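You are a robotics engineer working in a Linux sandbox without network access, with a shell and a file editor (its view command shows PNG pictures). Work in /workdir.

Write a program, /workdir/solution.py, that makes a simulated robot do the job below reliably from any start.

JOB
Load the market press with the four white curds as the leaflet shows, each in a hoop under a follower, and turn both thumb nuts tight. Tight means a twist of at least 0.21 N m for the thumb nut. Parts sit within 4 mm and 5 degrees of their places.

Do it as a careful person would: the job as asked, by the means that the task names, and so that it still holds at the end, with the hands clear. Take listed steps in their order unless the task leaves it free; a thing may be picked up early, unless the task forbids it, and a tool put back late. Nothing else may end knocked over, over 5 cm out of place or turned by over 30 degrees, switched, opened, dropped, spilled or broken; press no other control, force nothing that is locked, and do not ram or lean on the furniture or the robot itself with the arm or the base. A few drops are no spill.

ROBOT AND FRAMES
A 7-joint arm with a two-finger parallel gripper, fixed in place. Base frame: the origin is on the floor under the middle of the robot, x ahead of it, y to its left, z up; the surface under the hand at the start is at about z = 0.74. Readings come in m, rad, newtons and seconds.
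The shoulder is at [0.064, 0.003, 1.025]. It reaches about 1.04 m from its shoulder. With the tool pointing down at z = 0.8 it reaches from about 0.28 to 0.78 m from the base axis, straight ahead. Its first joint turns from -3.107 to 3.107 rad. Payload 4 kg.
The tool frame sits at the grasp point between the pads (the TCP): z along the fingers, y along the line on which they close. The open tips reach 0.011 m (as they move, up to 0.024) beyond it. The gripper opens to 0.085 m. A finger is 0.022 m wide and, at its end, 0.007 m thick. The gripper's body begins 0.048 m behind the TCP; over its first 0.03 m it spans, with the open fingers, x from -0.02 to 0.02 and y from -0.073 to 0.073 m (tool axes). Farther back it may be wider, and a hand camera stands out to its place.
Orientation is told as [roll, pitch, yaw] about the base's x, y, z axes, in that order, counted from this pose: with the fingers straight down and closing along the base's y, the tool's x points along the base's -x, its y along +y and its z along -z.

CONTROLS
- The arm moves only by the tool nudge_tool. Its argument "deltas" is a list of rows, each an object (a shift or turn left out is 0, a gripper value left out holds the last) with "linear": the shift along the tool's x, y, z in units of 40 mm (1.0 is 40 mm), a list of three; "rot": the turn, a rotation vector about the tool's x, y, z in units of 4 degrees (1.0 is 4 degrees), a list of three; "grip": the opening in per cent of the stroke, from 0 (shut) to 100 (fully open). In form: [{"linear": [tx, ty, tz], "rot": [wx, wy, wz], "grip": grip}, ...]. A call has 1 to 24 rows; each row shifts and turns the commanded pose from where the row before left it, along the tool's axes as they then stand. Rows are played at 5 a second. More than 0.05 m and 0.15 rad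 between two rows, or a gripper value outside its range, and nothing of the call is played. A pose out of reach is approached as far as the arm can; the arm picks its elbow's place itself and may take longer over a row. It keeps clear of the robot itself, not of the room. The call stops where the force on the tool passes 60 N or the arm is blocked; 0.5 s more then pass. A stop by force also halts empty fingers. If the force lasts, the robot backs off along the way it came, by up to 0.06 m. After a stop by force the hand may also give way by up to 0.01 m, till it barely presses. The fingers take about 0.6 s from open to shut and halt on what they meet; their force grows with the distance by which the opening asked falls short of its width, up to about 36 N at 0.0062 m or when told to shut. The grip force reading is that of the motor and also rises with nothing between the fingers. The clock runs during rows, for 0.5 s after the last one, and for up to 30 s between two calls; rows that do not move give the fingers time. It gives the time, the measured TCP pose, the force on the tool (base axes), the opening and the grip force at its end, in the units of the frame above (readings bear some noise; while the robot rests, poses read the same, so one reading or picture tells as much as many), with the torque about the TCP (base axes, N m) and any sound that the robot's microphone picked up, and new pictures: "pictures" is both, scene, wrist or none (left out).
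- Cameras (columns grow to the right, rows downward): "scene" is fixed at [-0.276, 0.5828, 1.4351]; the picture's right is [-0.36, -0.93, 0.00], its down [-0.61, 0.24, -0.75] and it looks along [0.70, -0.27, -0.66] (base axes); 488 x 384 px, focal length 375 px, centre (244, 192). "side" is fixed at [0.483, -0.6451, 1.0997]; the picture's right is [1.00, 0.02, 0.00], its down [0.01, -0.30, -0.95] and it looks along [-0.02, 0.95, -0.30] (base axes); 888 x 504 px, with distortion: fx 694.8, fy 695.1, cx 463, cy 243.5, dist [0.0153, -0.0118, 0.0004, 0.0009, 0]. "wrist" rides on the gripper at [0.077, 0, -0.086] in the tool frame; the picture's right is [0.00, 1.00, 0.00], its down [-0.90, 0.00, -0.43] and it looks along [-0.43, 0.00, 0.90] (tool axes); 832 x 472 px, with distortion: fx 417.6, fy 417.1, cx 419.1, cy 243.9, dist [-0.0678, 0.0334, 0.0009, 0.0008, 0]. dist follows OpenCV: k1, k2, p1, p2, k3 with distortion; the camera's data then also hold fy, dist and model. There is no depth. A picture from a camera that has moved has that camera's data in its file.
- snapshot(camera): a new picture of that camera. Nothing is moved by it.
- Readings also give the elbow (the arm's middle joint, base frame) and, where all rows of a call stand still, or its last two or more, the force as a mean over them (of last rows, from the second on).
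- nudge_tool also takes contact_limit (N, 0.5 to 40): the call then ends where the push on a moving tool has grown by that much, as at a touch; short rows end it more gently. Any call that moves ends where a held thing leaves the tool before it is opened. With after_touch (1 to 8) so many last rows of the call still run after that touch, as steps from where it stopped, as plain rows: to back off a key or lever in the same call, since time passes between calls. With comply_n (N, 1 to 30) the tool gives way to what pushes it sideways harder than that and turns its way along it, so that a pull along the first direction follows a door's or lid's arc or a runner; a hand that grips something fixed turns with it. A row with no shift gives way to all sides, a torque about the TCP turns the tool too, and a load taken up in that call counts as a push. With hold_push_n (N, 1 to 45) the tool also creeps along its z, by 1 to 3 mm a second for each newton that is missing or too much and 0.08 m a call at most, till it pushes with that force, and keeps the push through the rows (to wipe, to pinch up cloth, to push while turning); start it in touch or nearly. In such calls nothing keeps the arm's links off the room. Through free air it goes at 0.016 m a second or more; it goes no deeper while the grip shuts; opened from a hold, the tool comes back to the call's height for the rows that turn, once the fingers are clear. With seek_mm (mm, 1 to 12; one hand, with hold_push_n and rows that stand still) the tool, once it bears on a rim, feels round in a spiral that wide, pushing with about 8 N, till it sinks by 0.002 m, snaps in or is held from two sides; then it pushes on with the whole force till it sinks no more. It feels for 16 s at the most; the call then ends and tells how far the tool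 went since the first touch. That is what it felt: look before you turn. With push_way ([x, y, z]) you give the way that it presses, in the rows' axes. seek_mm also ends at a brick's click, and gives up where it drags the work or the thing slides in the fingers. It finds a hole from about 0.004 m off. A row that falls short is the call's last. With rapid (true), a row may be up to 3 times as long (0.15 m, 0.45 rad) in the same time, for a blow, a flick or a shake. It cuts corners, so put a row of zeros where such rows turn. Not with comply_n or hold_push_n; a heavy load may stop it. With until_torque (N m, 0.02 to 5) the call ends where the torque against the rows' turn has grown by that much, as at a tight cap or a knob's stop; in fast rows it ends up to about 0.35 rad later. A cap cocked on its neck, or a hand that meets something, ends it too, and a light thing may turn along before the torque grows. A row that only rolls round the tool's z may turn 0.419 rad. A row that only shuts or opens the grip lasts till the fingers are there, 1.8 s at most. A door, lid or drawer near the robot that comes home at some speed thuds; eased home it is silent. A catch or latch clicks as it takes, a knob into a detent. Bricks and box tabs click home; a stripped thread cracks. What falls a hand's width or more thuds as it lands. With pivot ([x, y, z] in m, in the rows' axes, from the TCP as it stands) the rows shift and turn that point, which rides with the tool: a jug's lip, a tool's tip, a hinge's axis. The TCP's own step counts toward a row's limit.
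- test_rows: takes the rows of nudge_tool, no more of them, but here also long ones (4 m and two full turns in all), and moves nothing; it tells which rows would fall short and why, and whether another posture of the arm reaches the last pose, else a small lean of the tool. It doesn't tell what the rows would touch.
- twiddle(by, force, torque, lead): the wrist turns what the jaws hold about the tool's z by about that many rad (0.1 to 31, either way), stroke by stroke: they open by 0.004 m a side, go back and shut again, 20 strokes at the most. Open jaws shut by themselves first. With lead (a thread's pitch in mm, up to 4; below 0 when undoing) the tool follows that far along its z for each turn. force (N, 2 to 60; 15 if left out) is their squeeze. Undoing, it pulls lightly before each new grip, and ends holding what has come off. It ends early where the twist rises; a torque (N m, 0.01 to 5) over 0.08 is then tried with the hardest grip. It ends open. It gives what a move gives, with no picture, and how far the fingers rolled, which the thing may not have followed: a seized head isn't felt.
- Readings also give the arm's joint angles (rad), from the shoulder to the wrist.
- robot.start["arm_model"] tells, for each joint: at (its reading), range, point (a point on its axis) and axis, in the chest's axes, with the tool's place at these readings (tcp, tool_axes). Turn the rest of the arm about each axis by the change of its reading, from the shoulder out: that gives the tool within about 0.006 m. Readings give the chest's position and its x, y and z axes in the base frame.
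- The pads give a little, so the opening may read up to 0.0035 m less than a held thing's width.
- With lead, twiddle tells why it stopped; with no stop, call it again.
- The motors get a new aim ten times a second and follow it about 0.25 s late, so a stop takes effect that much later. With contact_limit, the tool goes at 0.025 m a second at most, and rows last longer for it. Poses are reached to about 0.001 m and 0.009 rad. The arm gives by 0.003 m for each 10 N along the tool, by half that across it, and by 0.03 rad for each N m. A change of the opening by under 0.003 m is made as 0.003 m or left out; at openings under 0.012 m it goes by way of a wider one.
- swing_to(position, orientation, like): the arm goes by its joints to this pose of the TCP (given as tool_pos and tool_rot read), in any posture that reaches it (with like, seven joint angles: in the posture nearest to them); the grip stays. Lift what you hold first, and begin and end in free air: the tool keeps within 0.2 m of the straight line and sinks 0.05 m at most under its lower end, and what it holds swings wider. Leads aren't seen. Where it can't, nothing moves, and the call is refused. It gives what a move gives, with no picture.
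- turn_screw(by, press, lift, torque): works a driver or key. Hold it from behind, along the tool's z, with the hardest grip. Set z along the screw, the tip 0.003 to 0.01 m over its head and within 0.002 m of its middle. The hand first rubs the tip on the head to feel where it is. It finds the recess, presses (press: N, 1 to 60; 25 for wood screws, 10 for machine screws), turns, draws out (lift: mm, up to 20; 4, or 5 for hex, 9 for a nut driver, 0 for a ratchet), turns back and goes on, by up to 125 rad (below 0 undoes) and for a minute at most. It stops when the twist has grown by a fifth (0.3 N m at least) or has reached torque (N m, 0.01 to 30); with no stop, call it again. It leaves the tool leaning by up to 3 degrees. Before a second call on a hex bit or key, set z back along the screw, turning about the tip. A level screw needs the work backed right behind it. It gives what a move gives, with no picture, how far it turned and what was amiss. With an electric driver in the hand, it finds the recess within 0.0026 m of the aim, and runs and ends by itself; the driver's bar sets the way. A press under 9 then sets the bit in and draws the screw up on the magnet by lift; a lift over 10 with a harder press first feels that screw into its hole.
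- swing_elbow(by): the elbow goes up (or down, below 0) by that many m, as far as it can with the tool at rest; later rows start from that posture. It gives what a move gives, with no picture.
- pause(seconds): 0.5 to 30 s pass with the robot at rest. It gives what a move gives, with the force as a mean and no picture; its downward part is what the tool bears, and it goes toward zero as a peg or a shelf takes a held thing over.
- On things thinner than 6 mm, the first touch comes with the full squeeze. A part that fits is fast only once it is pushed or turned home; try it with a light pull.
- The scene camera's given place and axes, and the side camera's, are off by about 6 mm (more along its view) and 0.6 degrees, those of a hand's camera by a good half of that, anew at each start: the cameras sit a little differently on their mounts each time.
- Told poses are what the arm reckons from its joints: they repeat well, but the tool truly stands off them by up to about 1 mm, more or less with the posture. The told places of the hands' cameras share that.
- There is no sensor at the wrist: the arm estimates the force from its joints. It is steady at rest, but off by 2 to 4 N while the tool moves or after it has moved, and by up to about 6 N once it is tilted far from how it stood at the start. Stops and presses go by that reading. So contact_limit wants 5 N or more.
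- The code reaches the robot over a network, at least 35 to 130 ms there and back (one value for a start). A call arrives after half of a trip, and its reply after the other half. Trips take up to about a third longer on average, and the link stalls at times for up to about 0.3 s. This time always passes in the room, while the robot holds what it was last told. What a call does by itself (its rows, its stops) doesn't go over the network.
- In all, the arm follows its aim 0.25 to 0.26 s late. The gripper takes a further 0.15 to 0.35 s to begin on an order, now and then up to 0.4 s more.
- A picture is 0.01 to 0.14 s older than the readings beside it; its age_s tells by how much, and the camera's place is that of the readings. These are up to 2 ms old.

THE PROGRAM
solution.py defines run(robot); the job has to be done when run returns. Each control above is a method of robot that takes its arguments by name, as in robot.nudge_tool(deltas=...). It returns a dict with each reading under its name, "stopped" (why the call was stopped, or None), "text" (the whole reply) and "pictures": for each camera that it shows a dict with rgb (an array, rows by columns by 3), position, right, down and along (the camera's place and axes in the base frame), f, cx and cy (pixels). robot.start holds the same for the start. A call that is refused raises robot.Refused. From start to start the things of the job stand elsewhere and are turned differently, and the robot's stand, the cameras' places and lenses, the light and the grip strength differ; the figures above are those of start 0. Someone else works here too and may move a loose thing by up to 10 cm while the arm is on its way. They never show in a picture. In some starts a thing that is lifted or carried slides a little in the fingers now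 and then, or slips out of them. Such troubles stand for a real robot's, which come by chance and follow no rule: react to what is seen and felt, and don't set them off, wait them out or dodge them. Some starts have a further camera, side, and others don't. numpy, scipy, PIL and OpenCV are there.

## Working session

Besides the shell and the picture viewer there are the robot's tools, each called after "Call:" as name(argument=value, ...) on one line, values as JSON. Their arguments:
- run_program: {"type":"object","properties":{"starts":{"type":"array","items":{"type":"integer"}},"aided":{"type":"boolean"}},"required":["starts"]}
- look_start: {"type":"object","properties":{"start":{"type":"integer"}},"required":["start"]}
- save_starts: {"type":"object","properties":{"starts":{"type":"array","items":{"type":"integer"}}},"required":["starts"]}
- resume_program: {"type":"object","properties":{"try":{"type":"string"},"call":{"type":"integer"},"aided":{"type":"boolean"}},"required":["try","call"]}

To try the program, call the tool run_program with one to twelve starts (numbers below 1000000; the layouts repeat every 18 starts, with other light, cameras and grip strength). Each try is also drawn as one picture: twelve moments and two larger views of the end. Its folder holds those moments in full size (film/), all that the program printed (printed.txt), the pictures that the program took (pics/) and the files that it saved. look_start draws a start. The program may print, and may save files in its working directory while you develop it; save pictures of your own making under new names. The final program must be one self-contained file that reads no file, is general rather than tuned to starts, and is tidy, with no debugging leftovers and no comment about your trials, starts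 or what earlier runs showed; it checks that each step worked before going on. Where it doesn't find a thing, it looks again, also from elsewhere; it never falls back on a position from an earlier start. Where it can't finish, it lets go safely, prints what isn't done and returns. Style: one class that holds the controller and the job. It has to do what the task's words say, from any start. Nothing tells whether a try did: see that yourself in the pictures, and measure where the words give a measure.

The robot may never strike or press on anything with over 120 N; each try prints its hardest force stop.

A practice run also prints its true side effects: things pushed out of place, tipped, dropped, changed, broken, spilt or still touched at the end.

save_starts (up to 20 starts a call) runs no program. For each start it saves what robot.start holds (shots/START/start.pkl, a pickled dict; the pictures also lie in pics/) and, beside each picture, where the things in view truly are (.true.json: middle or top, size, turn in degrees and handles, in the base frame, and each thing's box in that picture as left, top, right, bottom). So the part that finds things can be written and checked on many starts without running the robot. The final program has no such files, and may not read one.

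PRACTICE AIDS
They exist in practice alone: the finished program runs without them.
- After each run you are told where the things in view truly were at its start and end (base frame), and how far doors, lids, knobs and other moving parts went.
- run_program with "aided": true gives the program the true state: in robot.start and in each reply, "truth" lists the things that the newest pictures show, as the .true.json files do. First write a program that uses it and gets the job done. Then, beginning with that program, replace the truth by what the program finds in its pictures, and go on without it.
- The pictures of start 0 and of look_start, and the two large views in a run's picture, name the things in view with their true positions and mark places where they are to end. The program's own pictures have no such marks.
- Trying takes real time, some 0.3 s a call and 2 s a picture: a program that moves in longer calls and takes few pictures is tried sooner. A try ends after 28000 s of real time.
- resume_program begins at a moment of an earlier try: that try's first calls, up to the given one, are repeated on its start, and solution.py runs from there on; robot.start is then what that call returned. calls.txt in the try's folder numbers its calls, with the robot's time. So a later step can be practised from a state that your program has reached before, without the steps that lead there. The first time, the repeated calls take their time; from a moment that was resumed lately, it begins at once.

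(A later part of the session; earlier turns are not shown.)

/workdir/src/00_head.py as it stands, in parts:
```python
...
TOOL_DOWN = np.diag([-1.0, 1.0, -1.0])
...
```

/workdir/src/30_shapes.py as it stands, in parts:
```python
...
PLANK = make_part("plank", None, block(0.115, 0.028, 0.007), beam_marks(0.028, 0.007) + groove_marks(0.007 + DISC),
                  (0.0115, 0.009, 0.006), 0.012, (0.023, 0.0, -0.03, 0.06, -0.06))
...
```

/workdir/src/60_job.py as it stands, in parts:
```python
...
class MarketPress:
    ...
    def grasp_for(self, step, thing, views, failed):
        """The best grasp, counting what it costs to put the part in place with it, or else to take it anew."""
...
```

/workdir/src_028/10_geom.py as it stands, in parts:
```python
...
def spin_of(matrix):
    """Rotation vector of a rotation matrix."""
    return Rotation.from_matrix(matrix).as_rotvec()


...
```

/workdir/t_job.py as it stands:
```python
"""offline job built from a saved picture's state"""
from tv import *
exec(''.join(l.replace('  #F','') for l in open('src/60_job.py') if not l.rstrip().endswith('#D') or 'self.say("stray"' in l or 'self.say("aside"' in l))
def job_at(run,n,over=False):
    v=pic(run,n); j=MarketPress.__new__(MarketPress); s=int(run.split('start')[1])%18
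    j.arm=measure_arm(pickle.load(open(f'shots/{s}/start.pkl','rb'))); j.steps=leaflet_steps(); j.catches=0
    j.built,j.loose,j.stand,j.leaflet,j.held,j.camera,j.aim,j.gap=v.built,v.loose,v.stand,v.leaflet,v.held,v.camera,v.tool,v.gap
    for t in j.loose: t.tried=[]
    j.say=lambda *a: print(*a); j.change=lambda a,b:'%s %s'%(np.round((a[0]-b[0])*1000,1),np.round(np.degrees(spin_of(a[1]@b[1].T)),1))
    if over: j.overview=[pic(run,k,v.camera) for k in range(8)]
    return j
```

```bash
cd /workdir; grep -h "grasp plank" runs/028_start{59,88,78}/log.txt | cut -c1-140; cat > t_e2.py <<'E'
from t_job import *
for run in ('028_start59','028_start88','028_start78'):
    j=job_at(run,10,True)
    for t in j.loose:
        if t.shape is PLANK:
            g=j.grasp_for(j.steps[0],t,j.overview,[])
            print(run[-2:],round(g.cost,2),round(g.room,4),g.opening,g.hold[0].round(3).tolist(),spin_of(TOOL_DOWN@g.hold[1]))
E
python3 t_e2.py
```

```text
[34 74s] grasp plank 0.65 0.0033 0.08 [ 0.116  0.636  0.772  0.791 -0.     0.   ] [0.023 0.    0.016] [0. 0. 0.]
[365 485s] grasp plank 0.53 0.0333 0.08 [ 0.238  0.593  0.772 -2.533 -0.     0.   ] [0.023 0.    0.016] [0. 0. 0.]
[35 78s] grasp plank 0.86 0.0025 0.08 [-0.925  0.513  0.773  0.83  -0.     0.   ] [0.023 0.    0.016] [0. 0. 0.]
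[399 558s] grasp plank 0.21 0.05 0.08 [-0.987  0.592  0.773  0.986  0.     0.   ] [0.023 0.    0.016] [0. 0. 0.]
[34 71s] grasp plank 0.63 0.0086 0.07100000000000001 [0.123 0.634 0.773 0.587 0.    0.   ] [0.023 0.    0.016] [0. 0. 0.]
[383 516s] grasp plank 0.21 0.0307 0.08 [ 0.246  0.59   0.773  0.464  0.    -0.   ] [0.023 0.    0.016] [0. 0. 0.]
59 1.08 0.0028 0.08 [0.023, 0.0, 0.016] [0. 0. 0.]
59 0.65 0.0033 0.08 [0.023, 0.0, 0.016] [0. 0. 0.]
88 0.86 0.0025 0.08 [0.023, 0.0, 0.016] [0. 0. 0.]
88 0.87 0.0026 0.08 [0.023, 0.0, 0.016] [0. 0. 0.]
78 0.64 0.0048 0.08 [0.023, 0.0, 0.016] [0. 0. 0.]
78 0.63 0.0086 0.07100000000000001 [0.023, 0.0, 0.016] [0. 0. 0.]
```

Call:
run_program(starts=[90,91,92,93,94,95,96,97,98,99,100,101])

```text
start 90: the program ran to its end; ended at 1617 s after 1179 calls; force stops 0; side effects: none; picture: runs/030_start90/film.png
truly, at the start (base frame, m): press stand middle [0.432, 0.246, 0.85], turned 142.0 degrees; drain plank middle [0.684, 0.037, 0.76], turned 45.0 degrees; cheese hoop middle [0.245, 0.637, 0.777], turned -50.0 degrees; white curd middle [0.546, -0.007, 0.769], turned -132.0 degrees; wooden follower middle [0.37, 0.47, 0.765], turned 17.0 degrees; cheese hoop middle [0.169, 0.567, 0.777], turned -47.0 degrees; white curd middle [0.52, 0.055, 0.769], turned 143.0 degrees; wooden follower middle [0.289, 0.439, 0.765], turned -47.0 degrees; drain plank middle [0.745, -0.024, 0.76], turned 45.0 degrees; cheese hoop middle [0.347, 0.583, 0.774], turned 95.0 degrees; white curd middle [0.628, 0.097, 0.769], turned -101.0 degrees; wooden follower middle [0.242, 0.369, 0.765], turned -133.0 degrees; cheese hoop middle [0.214, 0.501, 0.777], turned -121.0 degrees; white curd middle [0.645, 0.217, 0.765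], turned -20.0 degrees; wooden follower middle [0.166, 0.444, 0.765], turned -47.0 degrees; pressing bar middle [0.113, 0.395, 0.76], turned -47.0 degrees
truly, at the end (base frame, m): press stand middle [0.433, 0.246, 0.85], turned 142.0 degrees; drain plank middle [0.433, 0.246, 0.847], turned -38.0 degrees; cheese hoop middle [0.466, 0.22, 0.878], turned -129.0 degrees; white curd middle [0.401, 0.273, 0.788], turned 1.0 degrees; wooden follower middle [0.466, 0.221, 0.822], turned -41.0 degrees; cheese hoop middle [0.467, 0.221, 0.79], turned -25.0 degrees; white curd middle [0.467, 0.219, 0.876], turned 154.0 degrees; wooden follower middle [0.4, 0.273, 0.822], turned -5.0 degrees; drain plank middle [0.434, 0.246, 0.759], turned -38.0 degrees; cheese hoop middle [0.399, 0.272, 0.878], turned 122.0 degrees; white curd middle [0.467, 0.22, 0.788], turned -109.0 degrees; wooden follower middle [0.466, 0.22, 0.91], turned -179.0 degrees; cheese hoop middle [0.401, 0.273, 0.79], turned -180.0 degrees; white curd middle [0.4, 0.272, 0.876], turned 53.0 degrees; wooden follower middle [0.4, 0.272, 0.91], turned -105.0 degrees; pressing bar middle [0.433, 0.246, 0.935], turned 142.0 degrees
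The press is loaded and both thumb nuts are tight.

start 91: the program ran to its end; ended at 1582 s after 1205 calls; force stops 0; side effects: none; picture: runs/030_start91/film.png
truly, at the start (base frame, m): press stand middle [0.43, 0.305, 0.85], turned -130.0 degrees; drain plank middle [0.67, 0.041, 0.76], turned 37.0 degrees; cheese hoop middle [0.22, 0.674, 0.773], turned -82.0 degrees; white curd middle [0.617, -0.082, 0.769], turned 36.0 degrees; wooden follower middle [0.396, 0.54, 0.765], turned 89.0 degrees; cheese hoop middle [0.19, 0.549, 0.777], turned -38.0 degrees; white curd middle [0.58, 0.095, 0.769], turned -53.0 degrees; wooden follower middle [0.328, 0.44, 0.765], turned -38.0 degrees; drain plank middle [0.789, 0.026, 0.76], turned -138.0 degrees; cheese hoop middle [0.335, 0.589, 0.777], turned -132.0 degrees; white curd middle [0.642, 0.142, 0.769], turned -53.0 degrees; wooden follower middle [0.281, 0.356, 0.765], turned 65.0 degrees; cheese hoop middle [0.088, 0.513, 0.773], turned -144.0 degrees; white curd middle [0.508, 0.073, 0.769], turned 146.0 degrees; wooden follower middle [0.206, 0.427, 0.765], turned -38.0 degrees; pressing bar middle [0.161, 0.371, 0.76], turned -38.0 degrees
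truly, at the end (base frame, m): press stand middle [0.431, 0.305, 0.85], turned -130.0 degrees; drain plank middle [0.431, 0.305, 0.759], turned 49.0 degrees; cheese hoop middle [0.457, 0.339, 0.877], turned -133.0 degrees; white curd middle [0.403, 0.274, 0.788], turned 55.0 degrees; wooden follower middle [0.456, 0.34, 0.909], turned 69.0 degrees; cheese hoop middle [0.404, 0.274, 0.79], turned -108.0 degrees; white curd middle [0.457, 0.336, 0.788], turned 26.0 degrees; wooden follower middle [0.404, 0.274, 0.822], turned -90.0 degrees; drain plank middle [0.431, 0.306, 0.846], turned -131.0 degrees; cheese hoop middle [0.458, 0.336, 0.79], turned 58.0 degrees; white curd middle [0.457, 0.339, 0.875], turned -25.0 degrees; wooden follower middle [0.405, 0.276, 0.909], turned 45.0 degrees; cheese hoop middle [0.404, 0.275, 0.878], turned 87.0 degrees; white curd middle [0.404, 0.276, 0.875], turned 176.0 degrees; wooden follower middle [0.457, 0.335, 0.822], turned -99.0 degrees; pressing bar middle [0.429, 0.306, 0.934], turned -130.0 degrees
The press is loaded and both thumb nuts are tight.

start 92: the program ran to its end; ended at 1829 s after 1461 calls; force stops 0; side effects: none; picture: runs/030_start92/film.png
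truly, at the start (base frame, m): press stand middle [0.493, -0.011, 0.85], turned -26.0 degrees; drain plank middle [0.443, -0.339, 0.76], turned 1.0 degrees; cheese hoop middle [0.581, 0.386, 0.777], turned 117.0 degrees; white curd middle [0.324, -0.245, 0.769], turned -89.0 degrees; wooden follower middle [0.607, 0.165, 0.762], turned -83.0 degrees; cheese hoop middle [0.488, 0.354, 0.777], turned -96.0 degrees; white curd middle [0.402, -0.243, 0.769], turned -89.0 degrees; wooden follower middle [0.525, 0.167, 0.765], turned -79.0 degrees; drain plank middle [0.446, -0.426, 0.76], turned 1.0 degrees; cheese hoop middle [0.565, 0.258, 0.777], turned -96.0 degrees; white curd middle [0.474, -0.265, 0.769], turned -49.0 degrees; wooden follower middle [0.386, 0.187, 0.765], turned -96.0 degrees; cheese hoop middle [0.48, 0.267, 0.777], turned -96.0 degrees; white curd middle [0.587, -0.22, 0.769], turned -33.0 degrees; wooden follower middle [0.378, 0.262, 0.765], turned 100.0 degrees; pressing bar middle [0.322, 0.282, 0.76], turned -96.0 degrees
truly, at the end (base frame, m): press stand middle [0.493, -0.011, 0.85], turned -26.0 degrees; drain plank middle [0.494, -0.01, 0.759], turned -26.0 degrees; cheese hoop middle [0.456, 0.007, 0.79], turned 88.0 degrees; white curd middle [0.456, 0.009, 0.875], turned -47.0 degrees; wooden follower middle [0.455, 0.01, 0.909], turned -76.0 degrees; cheese hoop middle [0.456, 0.01, 0.877], turned -40.0 degrees; white curd middle [0.53, -0.026, 0.876], turned -59.0 degrees; wooden follower middle [0.537, -0.031, 0.822], turned -87.0 degrees; drain plank middle [0.494, -0.009, 0.847], turned -26.0 degrees; cheese hoop middle [0.534, -0.029, 0.799], turned -14.0 degrees; white curd middle [0.457, 0.006, 0.788], turned -4.0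 degrees; wooden follower middle [0.457, 0.006, 0.822], turned -122.0 degrees; cheese hoop middle [0.531, -0.027, 0.878], turned -42.0 degrees; white curd middle [0.533, -0.028, 0.788], turned 4.0 degrees; wooden follower middle [0.53, -0.026, 0.909], turned 74.0 degrees; pressing bar middle [0.494, -0.01, 0.934], turned 155.0 degrees
Trying again: the hoop is not where it was.
Trying again: the thumb nut had to be set down for a new hold.
The press is loaded and both thumb nuts are tight.

start 93: the program ran to its end; ended at 1934 s after 1426 calls; force stops 0; side effects: none; picture: runs/030_start93/film.png
truly, at the start (base frame, m): press stand middle [0.461, -0.074, 0.85], turned -61.0 degrees; drain plank middle [0.544, -0.401, 0.76], turned -176.0 degrees; cheese hoop middle [0.519, 0.349, 0.777], turned -147.0 degrees; white curd middle [0.313, -0.277, 0.769], turned -26.0 degrees; wooden follower middle [0.57, 0.127, 0.762], turned 40.0 degrees; cheese hoop middle [0.434, 0.323, 0.777], turned -90.0 degrees; white curd middle [0.297, -0.401, 0.769], turned 143.0 degrees; wooden follower middle [0.255, 0.376, 0.761], turned -169.0 degrees; drain plank middle [0.426, -0.483, 0.76], turned 5.0 degrees; cheese hoop middle [0.572, 0.242, 0.774], turned 78.0 degrees; white curd middle [0.402, -0.306, 0.769], turned 8.0 degrees; wooden follower middle [0.367, 0.139, 0.765], turned 156.0 degrees; cheese hoop middle [0.434, 0.235, 0.777], turned -90.0 degrees; white curd middle [0.573, -0.304, 0.766], turned -27.0 degrees; wooden follower middle [0.348, 0.235, 0.765], turned -90.0 degrees; pressing bar middle [0.251, 0.174, 0.758], turned 100.0 degrees
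truly, at the end (base frame, m): press stand middle [0.461, -0.074, 0.85], turned -60.0 degrees; drain plank middle [0.46, -0.075, 0.846], turned 120.0 degrees; cheese hoop middle [0.44, -0.037, 0.79], turned 160.0 degrees; white curd middle [0.44, -0.038, 0.788], turned 7.0 degrees; wooden follower middle [0.44, -0.039, 0.909], turned -23.0 degrees; cheese hoop middle [0.482, -0.11, 0.79], turned -58.0 degrees; white curd middle [0.482, -0.111, 0.875], turned -167.0 degrees; wooden follower middle [0.482, -0.109, 0.822], turned 59.0 degrees; drain plank middle [0.461, -0.074, 0.759], turned -61.0 degrees; cheese hoop middle [0.44, -0.039, 0.877], turned 60.0 degrees; white curd middle [0.482, -0.11, 0.788], turned 26.0 degrees; wooden follower middle [0.481, -0.111, 0.909], turned 126.0 degrees; cheese hoop middle [0.481, -0.111, 0.878], turned -140.0 degrees; white curd middle [0.439, -0.039, 0.875], turned -49.0 degrees; wooden follower middle [0.44, -0.038, 0.821], turned -151.0 degrees; pressing bar middle [0.46, -0.076, 0.934], turned -60.0 degrees
Trying again: the hoop slipped in the fingers.
Trying again: the hoop slipped out of the fingers.
The press is loaded and both thumb nuts are tight.

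start 94: the program ran to its end; ended at 1610 s after 1234 calls; force stops 0; side effects: none; picture: runs/030_start94/film.png
truly, at the start (base frame, m): press stand middle [0.419, 0.441, 0.85], turned -117.0 degrees; drain plank middle [0.749, 0.313, 0.76], turned 50.0 degrees; cheese hoop middle [0.25, 0.811, 0.777], turned 171.0 degrees; white curd middle [0.458, 0.169, 0.766], turned 9.0 degrees; wooden follower middle [0.341, 0.641, 0.765], turned -53.0 degrees; cheese hoop middle [0.159, 0.759, 0.777], turned -143.0 degrees; white curd middle [0.502, 0.256, 0.769], turned -157.0 degrees; wooden follower middle [0.273, 0.589, 0.765], turned -53.0 degrees; drain plank middle [0.639, 0.109, 0.76], turned 172.0 degrees; cheese hoop middle [0.288, 0.711, 0.777], turned -53.0 degrees; white curd middle [0.576, 0.325, 0.769], turned -50.0 degrees; wooden follower middle [0.217, 0.512, 0.765], turned 173.0 degrees; cheese hoop middle [0.217, 0.644, 0.777], turned -50.0 degrees; white curd middle [0.629, 0.378, 0.769], turned 103.0 degrees; wooden follower middle [0.151, 0.607, 0.765], turned -53.0 degrees; pressing bar middle [0.094, 0.563, 0.76], turned -53.0 degrees
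truly, at the end (base frame, m): press stand middle [0.418, 0.44, 0.85], turned -117.0 degrees; drain plank middle [0.417, 0.44, 0.846], turned 64.0 degrees; cheese hoop middle [0.436, 0.477, 0.878], turned 154.0 degrees; white curd middle [0.435, 0.476, 0.876], turned 18.0 degrees; wooden follower middle [0.401, 0.402, 0.909], turned -28.0 degrees; cheese hoop middle [0.4, 0.402, 0.877], turned 55.0 degrees; white curd middle [0.401, 0.404, 0.788], turned -166.0 degrees; wooden follower middle [0.437, 0.476, 0.909], turned -68.0 degrees; drain plank middle [0.419, 0.441, 0.759], turned -117.0 degrees; cheese hoop middle [0.437, 0.478, 0.79], turned 51.0 degrees; white curd middle [0.436, 0.479, 0.788], turned 24.0 degrees; wooden follower middle [0.437, 0.479, 0.822], turned -154.0 degrees; cheese hoop middle [0.401, 0.403, 0.79], turned -47.0 degrees; white curd middle [0.398, 0.403, 0.875], turned 126.0 degrees; wooden follower middle [0.401, 0.402, 0.821], turned -109.0 degrees; pressing bar middle [0.417, 0.44, 0.934], turned -116.0 degrees
Trying again: the follower is not where it was.
Trying again: the curd slipped in the fingers.
Trying again: the arm did not get through (out of reach).
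The press is loaded and both thumb nuts are tight.

start 95: the program ran to its end; ended at 644 s after 497 calls; force stops 0; side effects: none; picture: runs/030_start95/film.png
truly, at the start (base frame, m): press stand middle [0.365, 0.404, 0.85], turned -132.0 degrees; drain plank middle [0.621, 0.122, 0.76], turned 49.0 degrees; cheese hoop middle [0.143, 0.712, 0.777], turned 91.0 degrees; white curd middle [0.404, 0.106, 0.766], turned -178.0 degrees; wooden follower middle [0.332, 0.576, 0.765], turned 130.0 degrees; cheese hoop middle [0.048, 0.657, 0.774], turned 179.0 degrees; white curd middle [0.534, 0.131, 0.769], turned -114.0 degrees; wooden follower middle [0.227, 0.509, 0.765], turned -44.0 degrees; drain plank middle [0.705, 0.091, 0.76], turned -128.0 degrees; cheese hoop middle [0.278, 0.659, 0.773], turned 172.0 degrees; white curd middle [0.558, 0.236, 0.769], turned 26.0 degrees; wooden follower middle [0.191, 0.444, 0.765], turned 166.0 degrees; cheese hoop middle [0.164, 0.571, 0.777], turned -44.0 degrees; white curd middle [0.631, 0.292, 0.769], turned 79.0 degrees; wooden follower middle [0.115, 0.492, 0.765], turned -150.0 degrees; pressing bar middle [0.054, 0.457, 0.76], turned -44.0 degrees
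truly, at the end (base frame, m): press stand middle [0.365, 0.404, 0.85], turned -132.0 degrees; drain plank middle [0.621, 0.122, 0.76], turned 49.0 degrees; cheese hoop middle [0.4, 0.442, 0.793], turned -63.0 degrees; white curd middle [0.478, 0.352, 0.759], turned -143.0 degrees; wooden follower middle [0.332, 0.576, 0.765], turned 130.0 degrees; cheese hoop middle [0.048, 0.657, 0.774], turned 179.0 degrees; white curd middle [0.406, 0.446, 0.826], turned -42.0 degrees; wooden follower middle [0.227, 0.509, 0.765], turned -44.0 degrees; drain plank middle [0.365, 0.404, 0.759], turned -132.0 degrees; cheese hoop middle [0.278, 0.66, 0.773], turned 172.0 degrees; white curd middle [0.337, 0.374, 0.788], turned 14.0 degrees; wooden follower middle [0.191, 0.444, 0.765], turned 166.0 degrees; cheese hoop middle [0.337, 0.374, 0.79], turned -116.0 degrees; white curd middle [0.131, 0.317, 0.763], turned 47.0 degrees; wooden follower middle [0.115, 0.492, 0.765], turned -150.0 degrees; pressing bar middle [0.054, 0.457, 0.76], turned -44.0 degrees
Trying again: the curd slipped out of the fingers.
Trying again: the curd slipped out of the fingers.
Trying again: the hoop in the press is not where it was.
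Trying again: the hoop in the press is not where it was.
Trying again: the hoop in the press is not where it was.
Trying again: the hoop in the press is not where it was.
Trying again: the hoop in the press is not where it was.
Trying again: the hoop in the press is not where it was.
Trying again: the hoop in the press is not where it was.
Stopped: the hoop in the press is not where it was. Not done: put in a curd, put in a follower, put in a follower, put in a plank, put in a hoop, put in a hoop, put in a curd, put in a curd, put in a follower, put in a follower, put in a bar, put in a thumb nut, put in a thumb nut, tighten the thumb nuts.

start 96: the program ran to its end; ended at 1987 s after 1412 calls; force stops 0; side effects: none; picture: runs/030_start96/film.png
truly, at the start (base frame, m): press stand middle [0.414, 0.394, 0.85], turned -50.0 degrees; drain plank middle [0.648, 0.159, 0.76], turned 41.0 degrees; cheese hoop middle [0.227, 0.758, 0.777], turned -74.0 degrees; white curd middle [0.454, 0.16, 0.769], turned -92.0 degrees; wooden follower middle [0.384, 0.612, 0.765], turned 122.0 degrees; cheese hoop middle [0.147, 0.669, 0.777], turned -44.0 degrees; white curd middle [0.548, 0.184, 0.769], turned 13.0 degrees; wooden follower middle [0.262, 0.524, 0.765], turned 51.0 degrees; drain plank middle [0.705, 0.093, 0.76], turned 41.0 degrees; cheese hoop middle [0.285, 0.647, 0.777], turned -40.0 degrees; white curd middle [0.614, 0.258, 0.769], turned -49.0 degrees; wooden follower middle [0.214, 0.484, 0.765], turned -44.0 degrees; cheese hoop middle [0.211, 0.607, 0.777], turned -44.0 degrees; white curd middle [0.645, 0.357, 0.767], turned -20.0 degrees; wooden follower middle [0.151, 0.546, 0.765], turned -44.0 degrees; pressing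 bar middle [0.101, 0.494, 0.76], turned -44.0 degrees
truly, at the end (base frame, m): press stand middle [0.413, 0.394, 0.85], turned -50.0 degrees; drain plank middle [0.411, 0.394, 0.847], turned 130.0 degrees; cheese hoop middle [0.383, 0.427, 0.877], turned -134.0 degrees; white curd middle [0.439, 0.359, 0.788], turned -122.0 degrees; wooden follower middle [0.383, 0.427, 0.909], turned 131.0 degrees; cheese hoop middle [0.387, 0.425, 0.79], turned 165.0 degrees; white curd middle [0.388, 0.425, 0.788], turned 69.0 degrees; wooden follower middle [0.441, 0.36, 0.822], turned 71.0 degrees; drain plank middle [0.414, 0.394, 0.759], turned 130.0 degrees; cheese hoop middle [0.437, 0.363, 0.879], turned -26.0 degrees; white curd middle [0.384, 0.426, 0.875], turned -9.0 degrees; wooden follower middle [0.435, 0.365, 0.909], turned -104.0 degrees; cheese hoop middle [0.44, 0.361, 0.79], turned 27.0 degrees; white curd middle [0.436, 0.364, 0.876], turned -124.0 degrees; wooden follower middle [0.386, 0.426, 0.821], turned -38.0 degrees; pressing bar middle [0.411, 0.394, 0.934], turned -50.0 degrees
Trying again: the curd slipped in the fingers.
Trying again: the curd slipped out of the fingers.
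Trying again: the hoop slipped in the fingers.
Trying again: the hoop slipped out of the fingers.
Trying again: a thumb nut lies outside the press.
The press is loaded and both thumb nuts are tight.

start 97: the program ran to its end; ended at 1655 s after 1143 calls; force stops 0; side effects: none; picture: runs/030_start97/film.png
truly, at the start (base frame, m): press stand middle [0.376, 0.331, 0.85], turned 4.0 degrees; drain plank middle [0.615, 0.129, 0.76], turned 35.0 degrees; cheese hoop middle [0.159, 0.733, 0.777], turned -146.0 degrees; white curd middle [0.463, 0.032, 0.766], turned 84.0 degrees; wooden follower middle [0.349, 0.576, 0.765], turned 103.0 degrees; cheese hoop middle [-0.032, 0.562, 0.772], turned 54.0 degrees; white curd middle [0.476, 0.152, 0.769], turned -159.0 degrees; wooden follower middle [0.258, 0.521, 0.765], turned 162.0 degrees; drain plank middle [0.675, 0.047, 0.76], turned 45.0 degrees; cheese hoop middle [0.245, 0.645, 0.777], turned -44.0 degrees; white curd middle [0.572, 0.204, 0.769], turned -45.0 degrees; wooden follower middle [0.189, 0.476, 0.765], turned -21.0 degrees; cheese hoop middle [0.186, 0.583, 0.777], turned -44.0 degrees; white curd middle [0.594, 0.288, 0.769], turned -30.0 degrees; wooden follower middle [0.126, 0.521, 0.765], turned -44.0 degrees; pressing bar middle [0.096, 0.455, 0.76], turned 137.0 degrees
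truly, at the end (base frame, m): press stand middle [0.376, 0.33, 0.85], turned 4.0 degrees; drain plank middle [0.374, 0.332, 0.847], turned 4.0 degrees; cheese hoop middle [0.415, 0.336, 0.878], turned -169.0 degrees; white curd middle [0.415, 0.335, 0.876], turned 79.0 degrees; wooden follower middle [0.417, 0.337, 0.822], turned 87.0 degrees; cheese hoop middle [0.418, 0.336, 0.79], turned 29.0 degrees; white curd middle [0.417, 0.336, 0.788], turned 147.0 degrees; wooden follower middle [0.332, 0.329, 0.822], turned -117.0 degrees; drain plank middle [0.376, 0.332, 0.759], turned 4.0 degrees; cheese hoop middle [0.333, 0.329, 0.878], turned -110.0 degrees; white curd middle [0.334, 0.331, 0.788], turned -21.0 degrees; wooden follower middle [0.334, 0.329, 0.91], turned -88.0 degrees; cheese hoop middle [0.333, 0.329, 0.79], turned -94.0 degrees; white curd middle [0.335, 0.329, 0.876], turned -41.0 degrees; wooden follower middle [0.413, 0.336, 0.91], turned -88.0 degrees; pressing bar middle [0.377, 0.332, 0.935], turned 4.0 degrees
Trying again: the hoop is not where it was.
Trying again: the curd slipped in the fingers.
Trying again: the curd slipped out of the fingers.
Trying again: the curd slipped in the fingers.
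The press is loaded and both thumb nuts are tight.

start 98: the program ran to its end; ended at 1679 s after 1177 calls; force stops 0; side effects: none; picture: runs/030_start98/film.png
truly, at the start (base frame, m): press stand middle [0.454, 0.308, 0.85], turned 43.0 degrees; drain plank middle [0.684, 0.037, 0.76], turned 45.0 degrees; cheese hoop middle [0.266, 0.647, 0.777], turned 27.0 degrees; white curd middle [0.478, 0.006, 0.764], turned 63.0 degrees; wooden follower middle [0.359, 0.509, 0.765], turned 38.0 degrees; cheese hoop middle [0.152, 0.601, 0.777], turned 93.0 degrees; white curd middle [0.588, 0.078, 0.769], turned -45.0 degrees; wooden follower middle [0.32, 0.402, 0.762], turned -149.0 degrees; drain plank middle [0.812, 0.038, 0.76], turned 47.0 degrees; cheese hoop middle [0.292, 0.56, 0.777], turned -49.0 degrees; white curd middle [0.63, 0.204, 0.765], turned 58.0 degrees; wooden follower middle [0.219, 0.381, 0.765], turned -49.0 degrees; cheese hoop middle [0.227, 0.504, 0.777], turned -49.0 degrees; white curd middle [0.704, 0.247, 0.765], turned -105.0 degrees; wooden follower middle [0.15, 0.445, 0.765], turned 42.0 degrees; pressing bar middle [0.107, 0.401, 0.76], turned -49.0 degrees
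truly, at the end (base frame, m): press stand middle [0.454, 0.308, 0.85], turned 43.0 degrees; drain plank middle [0.452, 0.309, 0.759], turned 43.0 degrees; cheese hoop middle [0.422, 0.28, 0.878], turned -47.0 degrees; white curd middle [0.42, 0.279, 0.788], turned 22.0 degrees; wooden follower middle [0.485, 0.338, 0.909], turned 22.0 degrees; cheese hoop middle [0.422, 0.28, 0.79], turned 18.0 degrees; white curd middle [0.482, 0.335, 0.788], turned -53.0 degrees; wooden follower middle [0.482, 0.336, 0.822], turned 162.0 degrees; drain plank middle [0.454, 0.309, 0.847], turned 43.0 degrees; cheese hoop middle [0.483, 0.337, 0.79], turned 55.0 degrees; white curd middle [0.421, 0.281, 0.876], turned 153.0 degrees; wooden follower middle [0.422, 0.28, 0.822], turned -116.0 degrees; cheese hoop middle [0.485, 0.338, 0.878], turned -79.0 degrees; white curd middle [0.486, 0.34, 0.876], turned -92.0 degrees; wooden follower middle [0.422, 0.281, 0.91], turned 6.0 degrees; pressing bar middle [0.453, 0.309, 0.934], turned -137.0 degrees
Trying again: the curd slipped in the fingers.
Trying again: the curd could not be lined up.
The press is loaded and both thumb nuts are tight.

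start 99: the program ran to its end; ended at 1787 s after 1412 calls; force stops 0; side effects: none; picture: runs/030_start99/film.png
truly, at the start (base frame, m): press stand middle [0.536, -0.034, 0.85], turned 85.0 degrees; drain plank middle [0.452, -0.361, 0.76], turned 5.0 degrees; cheese hoop middle [0.598, 0.425, 0.777], turned 163.0 degrees; white curd middle [0.309, -0.274, 0.769], turned -118.0 degrees; wooden follower middle [0.583, 0.168, 0.765], turned 105.0 degrees; cheese hoop middle [0.499, 0.384, 0.777], turned -89.0 degrees; white curd middle [0.405, -0.267, 0.769], turned -85.0 degrees; wooden follower middle [0.501, 0.208, 0.765], turned -89.0 degrees; drain plank middle [0.533, -0.481, 0.759], turned -10.0 degrees; cheese hoop middle [0.586, 0.297, 0.777], turned -89.0 degrees; white curd middle [0.489, -0.234, 0.769], turned 108.0 degrees; wooden follower middle [0.415, 0.207, 0.765], turned -89.0 degrees; cheese hoop middle [0.5, 0.296, 0.777], turned -89.0 degrees; white curd middle [0.591, -0.241, 0.769], turned -94.0 degrees; wooden follower middle [0.414, 0.295, 0.765], turned -89.0 degrees; pressing bar middle [0.322, 0.228, 0.759], turned 102.0 degrees
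truly, at the end (base frame, m): press stand middle [0.536, -0.034, 0.85], turned 85.0 degrees; drain plank middle [0.536, -0.034, 0.759], turned -94.0 degrees; cheese hoop middle [0.532, -0.075, 0.878], turned 167.0 degrees; white curd middle [0.539, 0.009, 0.788], turned -121.0 degrees; wooden follower middle [0.532, -0.075, 0.91], turned 48.0 degrees; cheese hoop middle [0.539, 0.008, 0.79], turned 178.0 degrees; white curd middle [0.532, -0.075, 0.876], turned -79.0 degrees; wooden follower middle [0.541, 0.009, 0.91], turned -85.0 degrees; drain plank middle [0.536, -0.034, 0.847], turned 85.0 degrees; cheese hoop middle [0.532, -0.076, 0.79], turned -71.0 degrees; white curd middle [0.532, -0.075, 0.788], turned 86.0 degrees; wooden follower middle [0.532, -0.076, 0.822], turned -74.0 degrees; cheese hoop middle [0.54, 0.008, 0.878], turned -83.0 degrees; white curd middle [0.539, 0.008, 0.876], turned -51.0 degrees; wooden follower middle [0.539, 0.009, 0.822], turned 177.0 degrees; pressing bar middle [0.537, -0.034, 0.935], turned 86.0 degrees
The press is loaded and both thumb nuts are tight.

start 100: the program ran to its end; ended at 1635 s after 1215 calls; force stops 0; side effects: none; picture: runs/030_start100/film.png
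truly, at the start (base frame, m): press stand middle [0.44, 0.402, 0.85], turned -139.0 degrees; drain plank middle [0.654, 0.147, 0.76], turned 47.0 degrees; cheese hoop middle [0.21, 0.791, 0.772], turned 9.0 degrees; white curd middle [0.502, 0.09, 0.769], turned 170.0 degrees; wooden follower middle [0.359, 0.586, 0.765], turned -46.0 degrees; cheese hoop middle [0.145, 0.669, 0.777], turned -46.0 degrees; white curd middle [0.557, 0.184, 0.769], turned -43.0 degrees; wooden follower middle [0.267, 0.542, 0.765], turned -46.0 degrees; drain plank middle [0.692, 0.007, 0.759], turned 72.0 degrees; cheese hoop middle [0.298, 0.683, 0.777], turned 163.0 degrees; white curd middle [0.61, 0.241, 0.769], turned -43.0 degrees; wooden follower middle [0.23, 0.462, 0.765], turned -86.0 degrees; cheese hoop middle [0.206, 0.606, 0.777], turned -46.0 degrees; white curd middle [0.639, 0.311, 0.769], turned 88.0 degrees; wooden follower middle [0.144, 0.546, 0.765], turned -46.0 degrees; pressing bar middle [0.108, 0.481, 0.76], turned 137.0 degrees
truly, at the end (base frame, m): press stand middle [0.441, 0.402, 0.85], turned -139.0 degrees; drain plank middle [0.441, 0.402, 0.847], turned 40.0 degrees; cheese hoop middle [0.473, 0.429, 0.878], turned 22.0 degrees; white curd middle [0.472, 0.43, 0.788], turned 162.0 degrees; wooden follower middle [0.473, 0.43, 0.909], turned -53.0 degrees; cheese hoop middle [0.473, 0.429, 0.79], turned -24.0 degrees; white curd middle [0.407, 0.374, 0.788], turned 19.0 degrees; wooden follower middle [0.409, 0.375, 0.822], turned -35.0 degrees; drain plank middle [0.44, 0.402, 0.759], turned 41.0 degrees; cheese hoop middle [0.409, 0.375, 0.878], turned -82.0 degrees; white curd middle [0.473, 0.429, 0.875], turned -13.0 degrees; wooden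 follower middle [0.473, 0.429, 0.822], turned -77.0 degrees; cheese hoop middle [0.408, 0.375, 0.79], turned -135.0 degrees; white curd middle [0.408, 0.375, 0.876], turned 106.0 degrees; wooden follower middle [0.41, 0.375, 0.909], turned -85.0 degrees; pressing bar middle [0.442, 0.403, 0.934], turned 41.0 degrees
The press is loaded and both thumb nuts are tight.

start 101: the program ran to its end; ended at 1801 s after 1244 calls; force stops 0; side effects: none; picture: runs/030_start101/film.png
truly, at the start (base frame, m): press stand middle [0.439, -0.122, 0.85], turned -29.0 degrees; drain plank middle [0.464, -0.469, 0.76], turned -3.0 degrees; cheese hoop middle [0.547, 0.254, 0.777], turned -91.0 degrees; white curd middle [0.367, -0.349, 0.769], turned -9.0 degrees; wooden follower middle [0.525, 0.057, 0.765], turned -41.0 degrees; cheese hoop middle [0.461, 0.256, 0.777], turned -91.0 degrees; white curd middle [0.431, -0.37, 0.769], turned -93.0 degrees; wooden follower middle [0.438, 0.073, 0.765], turned 110.0 degrees; drain plank middle [0.486, -0.564, 0.76], turned -178.0 degrees; cheese hoop middle [0.545, 0.166, 0.777], turned -91.0 degrees; white curd middle [0.509, -0.375, 0.769], turned -93.0 degrees; wooden follower middle [0.371, 0.082, 0.765], turned -91.0 degrees; cheese hoop middle [0.459, 0.168, 0.777], turned -91.0 degrees; white curd middle [0.591, -0.358, 0.769], turned 142.0 degrees; wooden follower middle [0.373, 0.17, 0.765], turned -91.0 degrees; pressing bar middle [0.301, 0.172, 0.76], turned -91.0 degrees
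truly, at the end (base frame, m): press stand middle [0.439, -0.122, 0.85], turned -29.0 degrees; drain plank middle [0.44, -0.123, 0.847], turned -29.0 degrees; cheese hoop middle [0.476, -0.142, 0.79], turned -24.0 degrees; white curd middle [0.475, -0.14, 0.788], turned 51.0 degrees; wooden follower middle [0.476, -0.142, 0.822], turned -120.0 degrees; cheese hoop middle [0.477, -0.143, 0.878], turned -129.0 degrees; white curd middle [0.404, -0.102, 0.876], turned -67.0 degrees; wooden follower middle [0.478, -0.144, 0.91], turned 82.0 degrees; drain plank middle [0.439, -0.122, 0.759], turned 152.0 degrees; cheese hoop middle [0.402, -0.103, 0.79], turned -180.0 degrees; white curd middle [0.402, -0.105, 0.788], turned -45.0 degrees; wooden follower middle [0.405, -0.103, 0.91], turned -120.0 degrees; cheese hoop middle [0.404, -0.102, 0.878], turned -99.0 degrees; white curd middle [0.477, -0.143, 0.876], turned 150.0 degrees; wooden follower middle [0.403, -0.104, 0.822], turned -110.0 degrees; pressing bar middle [0.44, -0.122, 0.935], turned 151.0 degrees
Trying again: the curd is not between the fingers.
Trying again: the follower slipped in the fingers.
Trying again: the follower slipped out of the fingers.
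Trying again: the thumb nut slipped in the fingers.
Trying again: the thumb nut slipped out of the fingers.
Trying again: the thumb nut had to be set down for a new hold.
Trying again: the thumb nut had to be set down for a new hold.
Trying again: the thumb nut caught on its way down.
The press is loaded and both thumb nuts are tight.
```

```bash
cd /workdir; cat td2.py; ls runs/030_start92 | grep -v pic_ | head -40
```

```text
import re,sys,numpy as np
def parse(l):
    out={}
    for name,x,y,z,t in re.findall(r'(\w+) (-?[\d.]+),(-?[\d.]+),(\d+)/(\d+)',l):
        x,y,z=float(x),float(y),int(z); out[name[:2]+('U' if z>840 else 'L')+('' if name[:2] in('pl','ba') else '+' if x>0 else '-')]=(x-(0 if name[:2] in('pl','ba') else np.sign(x)*42),y,z,int(t))
    return out
keys='plL cuL- hoL- foL- cuL+ hoL+ foL+ plU cuU- hoU- foU- cuU+ hoU+ foU+ baU'.split()
for run in sys.argv[1:]:
    print(run); print(' '*16+''.join(k.ljust(13) for k in keys)); n=0
    for l in open(f'runs/{run}/log.txt'):
        if 'TRUE' in l and 'failed' not in l:
            p=parse(l); tag=l.split()[3]; n+=1
            if tag!='step' or n%3==0: print((l.split()[1]+tag).ljust(16)+''.join(('%.0f,%.0f,%02d/%d'%(p[k][0]+0,p[k][1]+0,p[k][2]%100,p[k][3]) if k in p else '-').ljust(13) for k in keys))
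calls.txt
film
film.png
log.txt
pics
printed.txt
solution.py
state_134.pkl
state_1449.pkl
state_178.pkl
state_238.pkl
state_27.pkl
state_290.pkl
state_334.pkl
state_379.pkl
state_428.pkl
state_473.pkl
state_517.pkl
state_577.pkl
state_629.pkl
state_674.pkl
state_718.pkl
state_766.pkl
state_77.pkl
state_810.pkl
state_880.pkl
```

```bash
cd /workdir; cat > off.py <<'E'
import numpy as np,sys,re
for line in sys.stdin:
    if not line.strip(): continue
    name,rest=line.split(':'); items=rest.split(';'); s=[float(v) for v in items[0].split()]; c,sn=np.cos(np.radians(s[2])),np.sin(np.radians(s[2])); out=[]
    for it in items[1:]:
        k,x,y,z=it.split(); d=np.array([float(x)-s[0],float(y)-s[1]]); p=np.array([d[0]*c+d[1]*sn,-d[0]*sn+d[1]*c]); side='' if k in 'pb' else '+' if p[0]>0 else '-'
        if side: p[0]-=42*np.sign(p[0])
        nominal=min({'p':(759,847),'h':(790,878),'c':(788,876),'f':(822,910),'b':(935,)}[k],key=lambda n:abs(n-float(z)))
        out.append((np.hypot(np.hypot(*p),float(z)-nominal),'%s%s%s %.1f,%.1f,%+d'%(k,'U' if nominal>840 else 'L',side,*p,float(z)-nominal)))
    out.sort(reverse=True); print(name,'max %.1f'%out[0][0],' | '.join(o[1] for o in out[:4]))
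E
python3 off.py <<'E'
90:433 246 142;p 433 246 847;h 466 220 878;c 401 273 788;f 466 221 822;h 467 221 790;c 467 219 876;f 400 273 822;p 434 246 759;h 399 272 878;c 467 220 788;f 466 220 910;h 401 273 790;c 400 272 876;f 400 272 910;b 433 246 935
91:431 305 -130;p 431 305 759;h 457 339 877;c 403 274 788;f 456 340 909;h 404 274 790;c 457 336 788;f 404 274 822;p 431 306 846;h 458 336 790;c 457 339 875;f 405 276 909;h 404 275 878;c 404 276 875;f 457 335 822;b 429 306 934
92:493 -11 -26;p 494 -10 759;h 456 7 790;c 456 9 875;f 455 10 909;h 456 10 877;c 530 -26 876;f 537 -31 822;p 494 -9 847;h 534 -29 799;c 457 6 788;f 457 6 822;h 531 -27 878;c 533 -28 788;f 530 -26 909;b 494 -10 934
93:461 -74 -60;p 460 -75 846;h 440 -37 790;c 440 -38 788;f 440 -39 909;h 482 -110 790;c 482 -111 875;f 482 -109 822;p 461 -74 759;h 440 -39 877;c 482 -110 788;f 481 -111 909;h 481 -111 878;c 439 -39 875;f 440 -38 821;b 460 -76 934
94:418 440 -117;p 417 440 846;h 436 477 878;c 435 476 876;f 401 402 909;h 400 402 877;c 401 404 788;f 437 476 909;p 419 441 759;h 437 478 790;c 436 479 788;f 437 479 822;h 401 403 790;c 398 403 875;f 401 402 821;b 417 440 934
96:413 394 -50;p 411 394 847;h 383 427 877;c 439 359 788;f 383 427 909;h 387 425 790;c 388 425 788;f 441 360 822;p 414 394 759;h 437 363 879;c 384 426 875;f 435 365 909;h 440 361 790;c 436 364 876;f 386 426 821;b 411 394 934
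97:376 330 4;p 374 332 847;h 415 336 878;c 415 335 876;f 417 337 822;h 418 336 790;c 417 336 788;f 332 329 822;p 376 332 759;h 333 329 878;c 334 331 788;f 334 329 910;h 333 329 790;c 335 329 876;f 413 336 910;b 377 332 935
98:454 308 43;p 452 309 759;h 422 280 878;c 420 279 788;f 485 338 909;h 422 280 790;c 482 335 788;f 482 336 822;p 454 309 847;h 483 337 790;c 421 281 876;f 422 280 822;h 485 338 878;c 486 340 876;f 422 281 910;b 453 309 934
99:536 -34 85;p 536 -34 759;h 532 -75 878;c 539 9 788;f 532 -75 910;h 539 8 790;c 532 -75 876;f 541 9 910;p 536 -34 847;h 532 -76 790;c 532 -75 788;f 532 -76 822;h 540 8 878;c 539 8 876;f 539 9 822;b 537 -34 935
100:441 402 -139;p 441 402 847;h 473 429 878;c 472 430 788;f 473 430 909;h 473 429 790;c 407 374 788;f 409 375 822;p 440 402 759;h 409 375 878;c 473 429 875;f 473 429 822;h 408 375 790;c 408 375 876;f 410 375 909;b 442 403 934
101:439 -122 -29;p 440 -123 847;h 476 -142 790;c 475 -140 788;f 476 -142 822;h 477 -143 878;c 404 -102 876;f 478 -144 910;p 439 -122 759;h 402 -103 790;c 402 -105 788;f 405 -103 910;h 404 -102 878;c 477 -143 876;f 403 -104 822;b 440 -122 935
E
cat > tk3.py <<'E'
import glob,re,sys
for f in sorted(glob.glob(f'runs/{sys.argv[1]}_start*/log.txt')):
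    if sys.argv[2:] and f.split('start')[1].split('/')[0] not in sys.argv[2:]: continue
    print(f.split('/')[1]); n=0
    for l in open(f):
        w=l.split(']',1)[-1].split()
        if not w: continue
        if w[0]=='pic': n=int(w[1])
        if w[0]=='nut' and w[1].startswith('['): z=float(re.findall(r'[-\d.]+',l.split('nut')[1])[2])-950
        if w[0]=='open' and len(w)==3: cur='  p%d N%s z%.1f'%(n,w[1],z)
        if w[0]=='pinched': cur+=' g%.1f F%.0f:'%(float(w[3])*1e3,float(w[4]))
        if w[0]=='turned': cur+=' %.0f(%.0f)'%(float(w[1]),100*float(w[2]))
        if w[0]=='released': print(cur)
E
python3 tk3.py 030
```

```text
90 max 1.6 hL+ -0.2,-1.6,+0 | cL+ -0.2,-1.6,+0 | cU- -1.4,0.3,+0 | hL- -0.2,-1.2,+0
91 max 3.6 fU- -0.9,-3.3,-1 | fU+ -3.1,-1.3,-1 | cU+ -2.4,-2.0,-1 | bU 0.5,-2.2,-1
92 max 9.6 hL+ 2.7,1.8,+9 | fL+ 6.3,1.3,+0 | fU+ -2.2,2.7,-1 | cU+ -2.2,2.7,+0
93 max 2.4 bU 1.2,-1.9,-1 | cU- 0.7,-1.6,-1 | pU 0.4,-1.4,-1 | hU- 1.2,-0.7,-1
94 max 2.5 cU- 2.2,-1.2,+0 | cL+ -2.2,1.2,+0 | fU+ -0.4,2.1,-1 | fL+ -0.4,2.1,-1
96 max 6.0 fU+ -5.6,-1.8,-1 | cU+ -4.2,-1.7,+0 | hU+ -2.8,-1.5,+1 | hU- -2.6,-1.8,-1
97 max 5.8 fU+ -4.7,3.4,+0 | hU+ -2.7,3.3,+0 | fL+ -0.6,4.1,+0 | cL- 0.2,3.9,+0
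98 max 3.6 cU+ 3.2,1.6,+0 | cL- -2.6,2.0,+0 | cL+ -3.1,0.7,+0 | cU- -0.5,2.8,+0
99 max 1.8 fU+ 1.3,-1.2,+0 | fL+ 1.1,0.8,+0 | cL+ 1.1,0.8,+0 | bU 0.1,-1.0,+0
100 max 2.3 cL+ 2.0,-1.2,+0 | bU -1.4,-0.1,-1 | hL+ 0.6,-1.3,+0 | cU+ 0.6,-1.3,+0
101 max 3.4 cL- 1.4,-3.1,+0 | fU- 3.1,0.1,+0 | fU+ 2.8,-0.3,+0 | fL- 1.8,-1.7,+0
030_start100
  p256 N0 z5.1 g27.5 F13: 14(5) 15(2) 15(1) 15(3) 15(-14) 15(-2)
  p268 N1 z5.6 g29.3 F17: 4(3) 15(-4) 15(3) 15(1) 15(1) 15(4) 15(11)
  p280 N0 z4.9 g27.5 F14: 15(11) 15(-5) 15(20) 14(-10) 12(3) 15(0)
  p291 N1 z5.1 g29.5 F20: 0(13) 14(3) 2(3) 15(6) -0(5) 0(-7) 2(-11)
  p304 N0 z4.9 g28.0 F16: 1(-1) -0(-1) 2(-1)
  p314 N1 z5.0 g28.0 F14: -1(8) 1(6) -0(-6)
030_start101
  p305 N0 z5.9 g29.9 F27: 9(17) 1(41) -1(17) -0(-10)
  p315 N1 z5.7 g29.6 F27: 1(19) 0(-28) 4(9)
030_start90
  p249 N0 z5.7 g29.3 F16: 4(-4) 15(2) 15(3) 15(0) -0(0) 1(0) -1(-13)
  p261 N1 z5.7 g29.9 F18: -0(-11) 6(-7) 0(-3) -1(-21)
  p270 N0 z5.5 g29.7 F18: -0(-8) 15(14) 15(-1) 6(14) 1(-2) -1(-6) -1(19)
  p282 N1 z5.5 g29.7 F18: 0(-19) 1(5) 14(14) 15(-6) 9(23) 1(-6) -1(-25) 0(35)
  p295 N0 z5.3 g28.8 F16: 0(17) -1(-7) 1(-27)
  p303 N1 z5.6 g29.9 F18: 1(-14) 0(1) -0(-1)
030_start91
  p256 N0 z5.3 g29.2 F26: 16(4) 15(12) 15(9) 16(0) 15(5) 15(12)
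  p268 N1 z5.3 g29.9 F34: 16(0) 15(-2) 15(8) 15(4) 15(6) 15(6)
  p279 N0 z4.9 g28.9 F26: 15(3) 15(6) 14(18) 2(23) 15(9) 2(-7) 5(10) 7(8) -0(-3) -0(-13) 1(23)
  p296 N1 z5.2 g29.9 F34: 15(1) 13(7) 15(20) 13(8) -0(-14) 11(-2) 9(34) -1(2) 0(-13) 0(17)
  p311 N0 z4.9 g29.9 F34: 1(-14) 0(12) 0(1)
  p319 N1 z5.0 g28.9 F25: 0(29) -0(4) -0(-19)
030_start92
  p262 N0 z5.3 g29.9 F26: 15(18) 15(18) 15(9) 14(-7) 16(15) 15(14)
  p273 N1 z5.6 g27.6 F19: 15(-6) 16(2) 14(5) 16(12) 15(23) 15(8)
  p284 N0 z4.7 g29.9 F26: 16(20) 15(23) 15(10) 15(11) 14(-9) 16(-6)
  p295 N1 z5.0 g27.6 F19: 15(34) 15(13) 15(7) 15(20) 16(-5) 13(27)
  p306 N0 z4.3 g29.9 F26: 15(21) 15(31) 15(44) 15(44) 15(20) 15(3)
  p317 N1 z4.7 g27.6 F19: 14(11) 15(13) 15(2) 15(14) 15(13) 15(14)
  p329 N0 z4.3 g29.9 F26: 15(1) -1(-5) 1(43) 14(27) 4(32) -1(12) 2(43)
  p343 N1 z4.6 g27.6 F19: 13(54) 10(35) 15(43) 1(27) 4(6) 3(20) 2(53) 1(38) 0(8)
  p357 N0 z4.4 g29.1 F20: 6(44) 15(30) 9(27) 2(9) 12(32) -0(3) 1(26) -2(12)
  p371 N1 z4.5 g28.1 F19: 12(30) 3(35) -0(18) -0(3)
  p382 N0 z4.7 g28.3 F19: 1(35) 0(15) -0(-14)
  p392 N1 z4.7 g29.6 F26: -1(4) 2(34) -0(15)
030_start93
  p264 N0 z5.5 g29.6 F18: 15(5) 15(2) 15(13) 15(6) 15(13) 15(-5)
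  p275 N1 z5.5 g29.6 F17: 15(26) 15(16) 15(11) 15(20) 15(8) 16(4)
  p286 N0 z5.2 g29.6 F21: 15(13) 14(5) 16(25) 14(20) 15(22) 16(26)
  p297 N1 z5.0 g29.6 F17: 16(6) 14(12) 15(24) 15(19) 14(15) 13(5)
  p308 N0 z4.7 g29.6 F21: 15(-6) 15(8) 15(14) 14(7) 16(24) 15(22)
  p319 N1 z4.8 g29.6 F18: -0(15) 0(13) 5(19)
  p328 N0 z4.6 g29.6 F18: 13(19) -0(16) 2(0) 14(3) 15(28) 14(16) 2(38) 1(10) 14(8) -1(12) 0(14) 0(8)
  p345 N1 z4.7 g29.2 F20: 15(12) 15(10) 15(27) 15(31) 0(19) 0(-2) -2(6)
  p358 N0 z4.6 g29.6 F18: -0(8) -0(26) 1(0)
  p366 N1 z4.6 g28.4 F20: 11(24) 10(34) -1(8) 1(4) 4(11)
  p376 N0 z4.5 g29.6 F18: 1(28) -0(26) 1(6)
  p385 N1 z4.7 g29.6 F17: -1(4) 0(33) -0(31)
030_start94
  p252 N0 z5.0 g28.7 F30: 16(25) 15(9) 15(3) 15(13) 16(-1) 16(12)
  p264 N1 z5.1 g28.1 F24: 14(26) 15(18) 15(0) 15(-5) 15(34) 15(-6)
  p275 N0 z4.5 g28.7 F31: 15(12) 12(14) 16(18) 15(35) 15(23) 15(18)
  p286 N1 z4.8 g28.1 F25: 14(11) 14(11) 11(8) 15(7) 15(20) 10(21) -0(9) 0(-6) 1(34)
  p300 N0 z4.3 g29.0 F31: 16(17) 15(14) 15(40) 16(44) 14(29) 3(30) 0(0) -0(46)
  p313 N1 z4.6 g29.7 F31: 3(-3) 1(5) 3(21) -0(22)
  p322 N0 z4.4 g30.0 F31: 1(-10) 0(42) 0(9)
030_start95
030_start96
  p281 N0 z5.9 g30.0 F26: 15(5) 15(5) 15(-11) 14(-14) 15(-17) 16(3)
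  p293 N1 z4.9 g30.0 F27: 15(-10) 14(-4) 16(14) 14(6) 15(-13) 16(-9)
  p305 N0 z5.6 g30.0 F27: 15(7) 14(-6) 15(-9) 14(1) 13(8) 15(-4)
  p317 N1 z4.8 g30.0 F30: 15(-3) 15(14) 15(5) 15(-2) 16(1) 15(4)
  p328 N0 z5.5 g29.6 F27: 15(-6) 15(-5) 15(1) 13(17) 1(-15) 13(-4) 4(18) 4(-2) -3(-10)
  p342 N1 z4.9 g30.0 F27: 15(-14) 15(0) 15(11) 15(4) 15(-2) 2(-14) -1(25) 1(23)
  p357 N0 z4.9 g27.9 F20: 3(19) -0(24) -0(-10)
  p366 N1 z5.1 g27.9 F21: 6(42) 0(16) -1(-3) 0(35)
030_start97
  p275 N0 z6.2 g28.8 F25: 0(46) 0(23) -1(1)
  p283 N1 z5.6 g29.5 F27: 1(10) 1(32) 0(16)
030_start98
  p271 N0 z5.4 g27.5 F18: 14(11) 12(10) 2(14) 0(-2) 1(1)
  p281 N1 z5.2 g27.9 F22: 1(10) 1(8) -0(-5)
  p289 N0 z5.6 g29.7 F29: 15(5) 4(22) -1(-11) 1(30)
  p298 N1 z5.2 g27.9 F21: 2(17) 0(8) 0(-17)
  p306 N0 z5.2 g28.4 F22: -0(24) -0(-5) -0(-15)
030_start99
  p248 N0 z5.1 g29.7 F19: 15(-33) 15(-11) 15(-16) 15(-16) 15(-26) 15(-4)
  p259 N1 z5.5 g29.7 F20: 14(-1) 15(-18) 15(-26) 15(-20) 14(-31) 16(-8)
  p270 N0 z5.2 g29.7 F19: 15(-31) 15(-14) 15(4) 15(-18) 15(-12) 9(-10) 7(-31) 16(-11)
  p283 N1 z5.2 g29.7 F20: 14(-20) 15(-25) 15(-17) 16(-37) 15(-15) 16(5)
  p294 N0 z4.6 g29.7 F19: 15(-13) 15(-20) 15(-9) 2(-21) -2(-13) 15(-31) 2(-17) 4(-11) 0(-14) 1(-14)
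  p310 N1 z5.1 g29.7 F19: 12(-12) -0(-21) -0(-17) 0(-13)
  p319 N0 z4.5 g28.3 F20: 11(-29) 14(-11) 15(-2) 15(-25) 15(-3) 9(-10) 0(13) 0(-25) -1(24)
  p334 N1 z5.0 g27.6 F17: 0(-9) 11(-1) 11(5) -1(-21) 1(6) -1(-21)
  p345 N0 z4.7 g28.8 F19: 0(-6) -0(-32) 0(17)
  p355 N1 z4.9 g29.9 F20: 11(-33) 13(-6) 14(-9) 16(-27) 14(2) 15(-22) 3(-26) 0(-9) 0(-20)
  p369 N0 z4.5 g28.8 F19: -0(10) 0(-22) 0(13)
  p378 N1 z4.5 g29.9 F19: -1(-19) -0(12) 0(-3)
```

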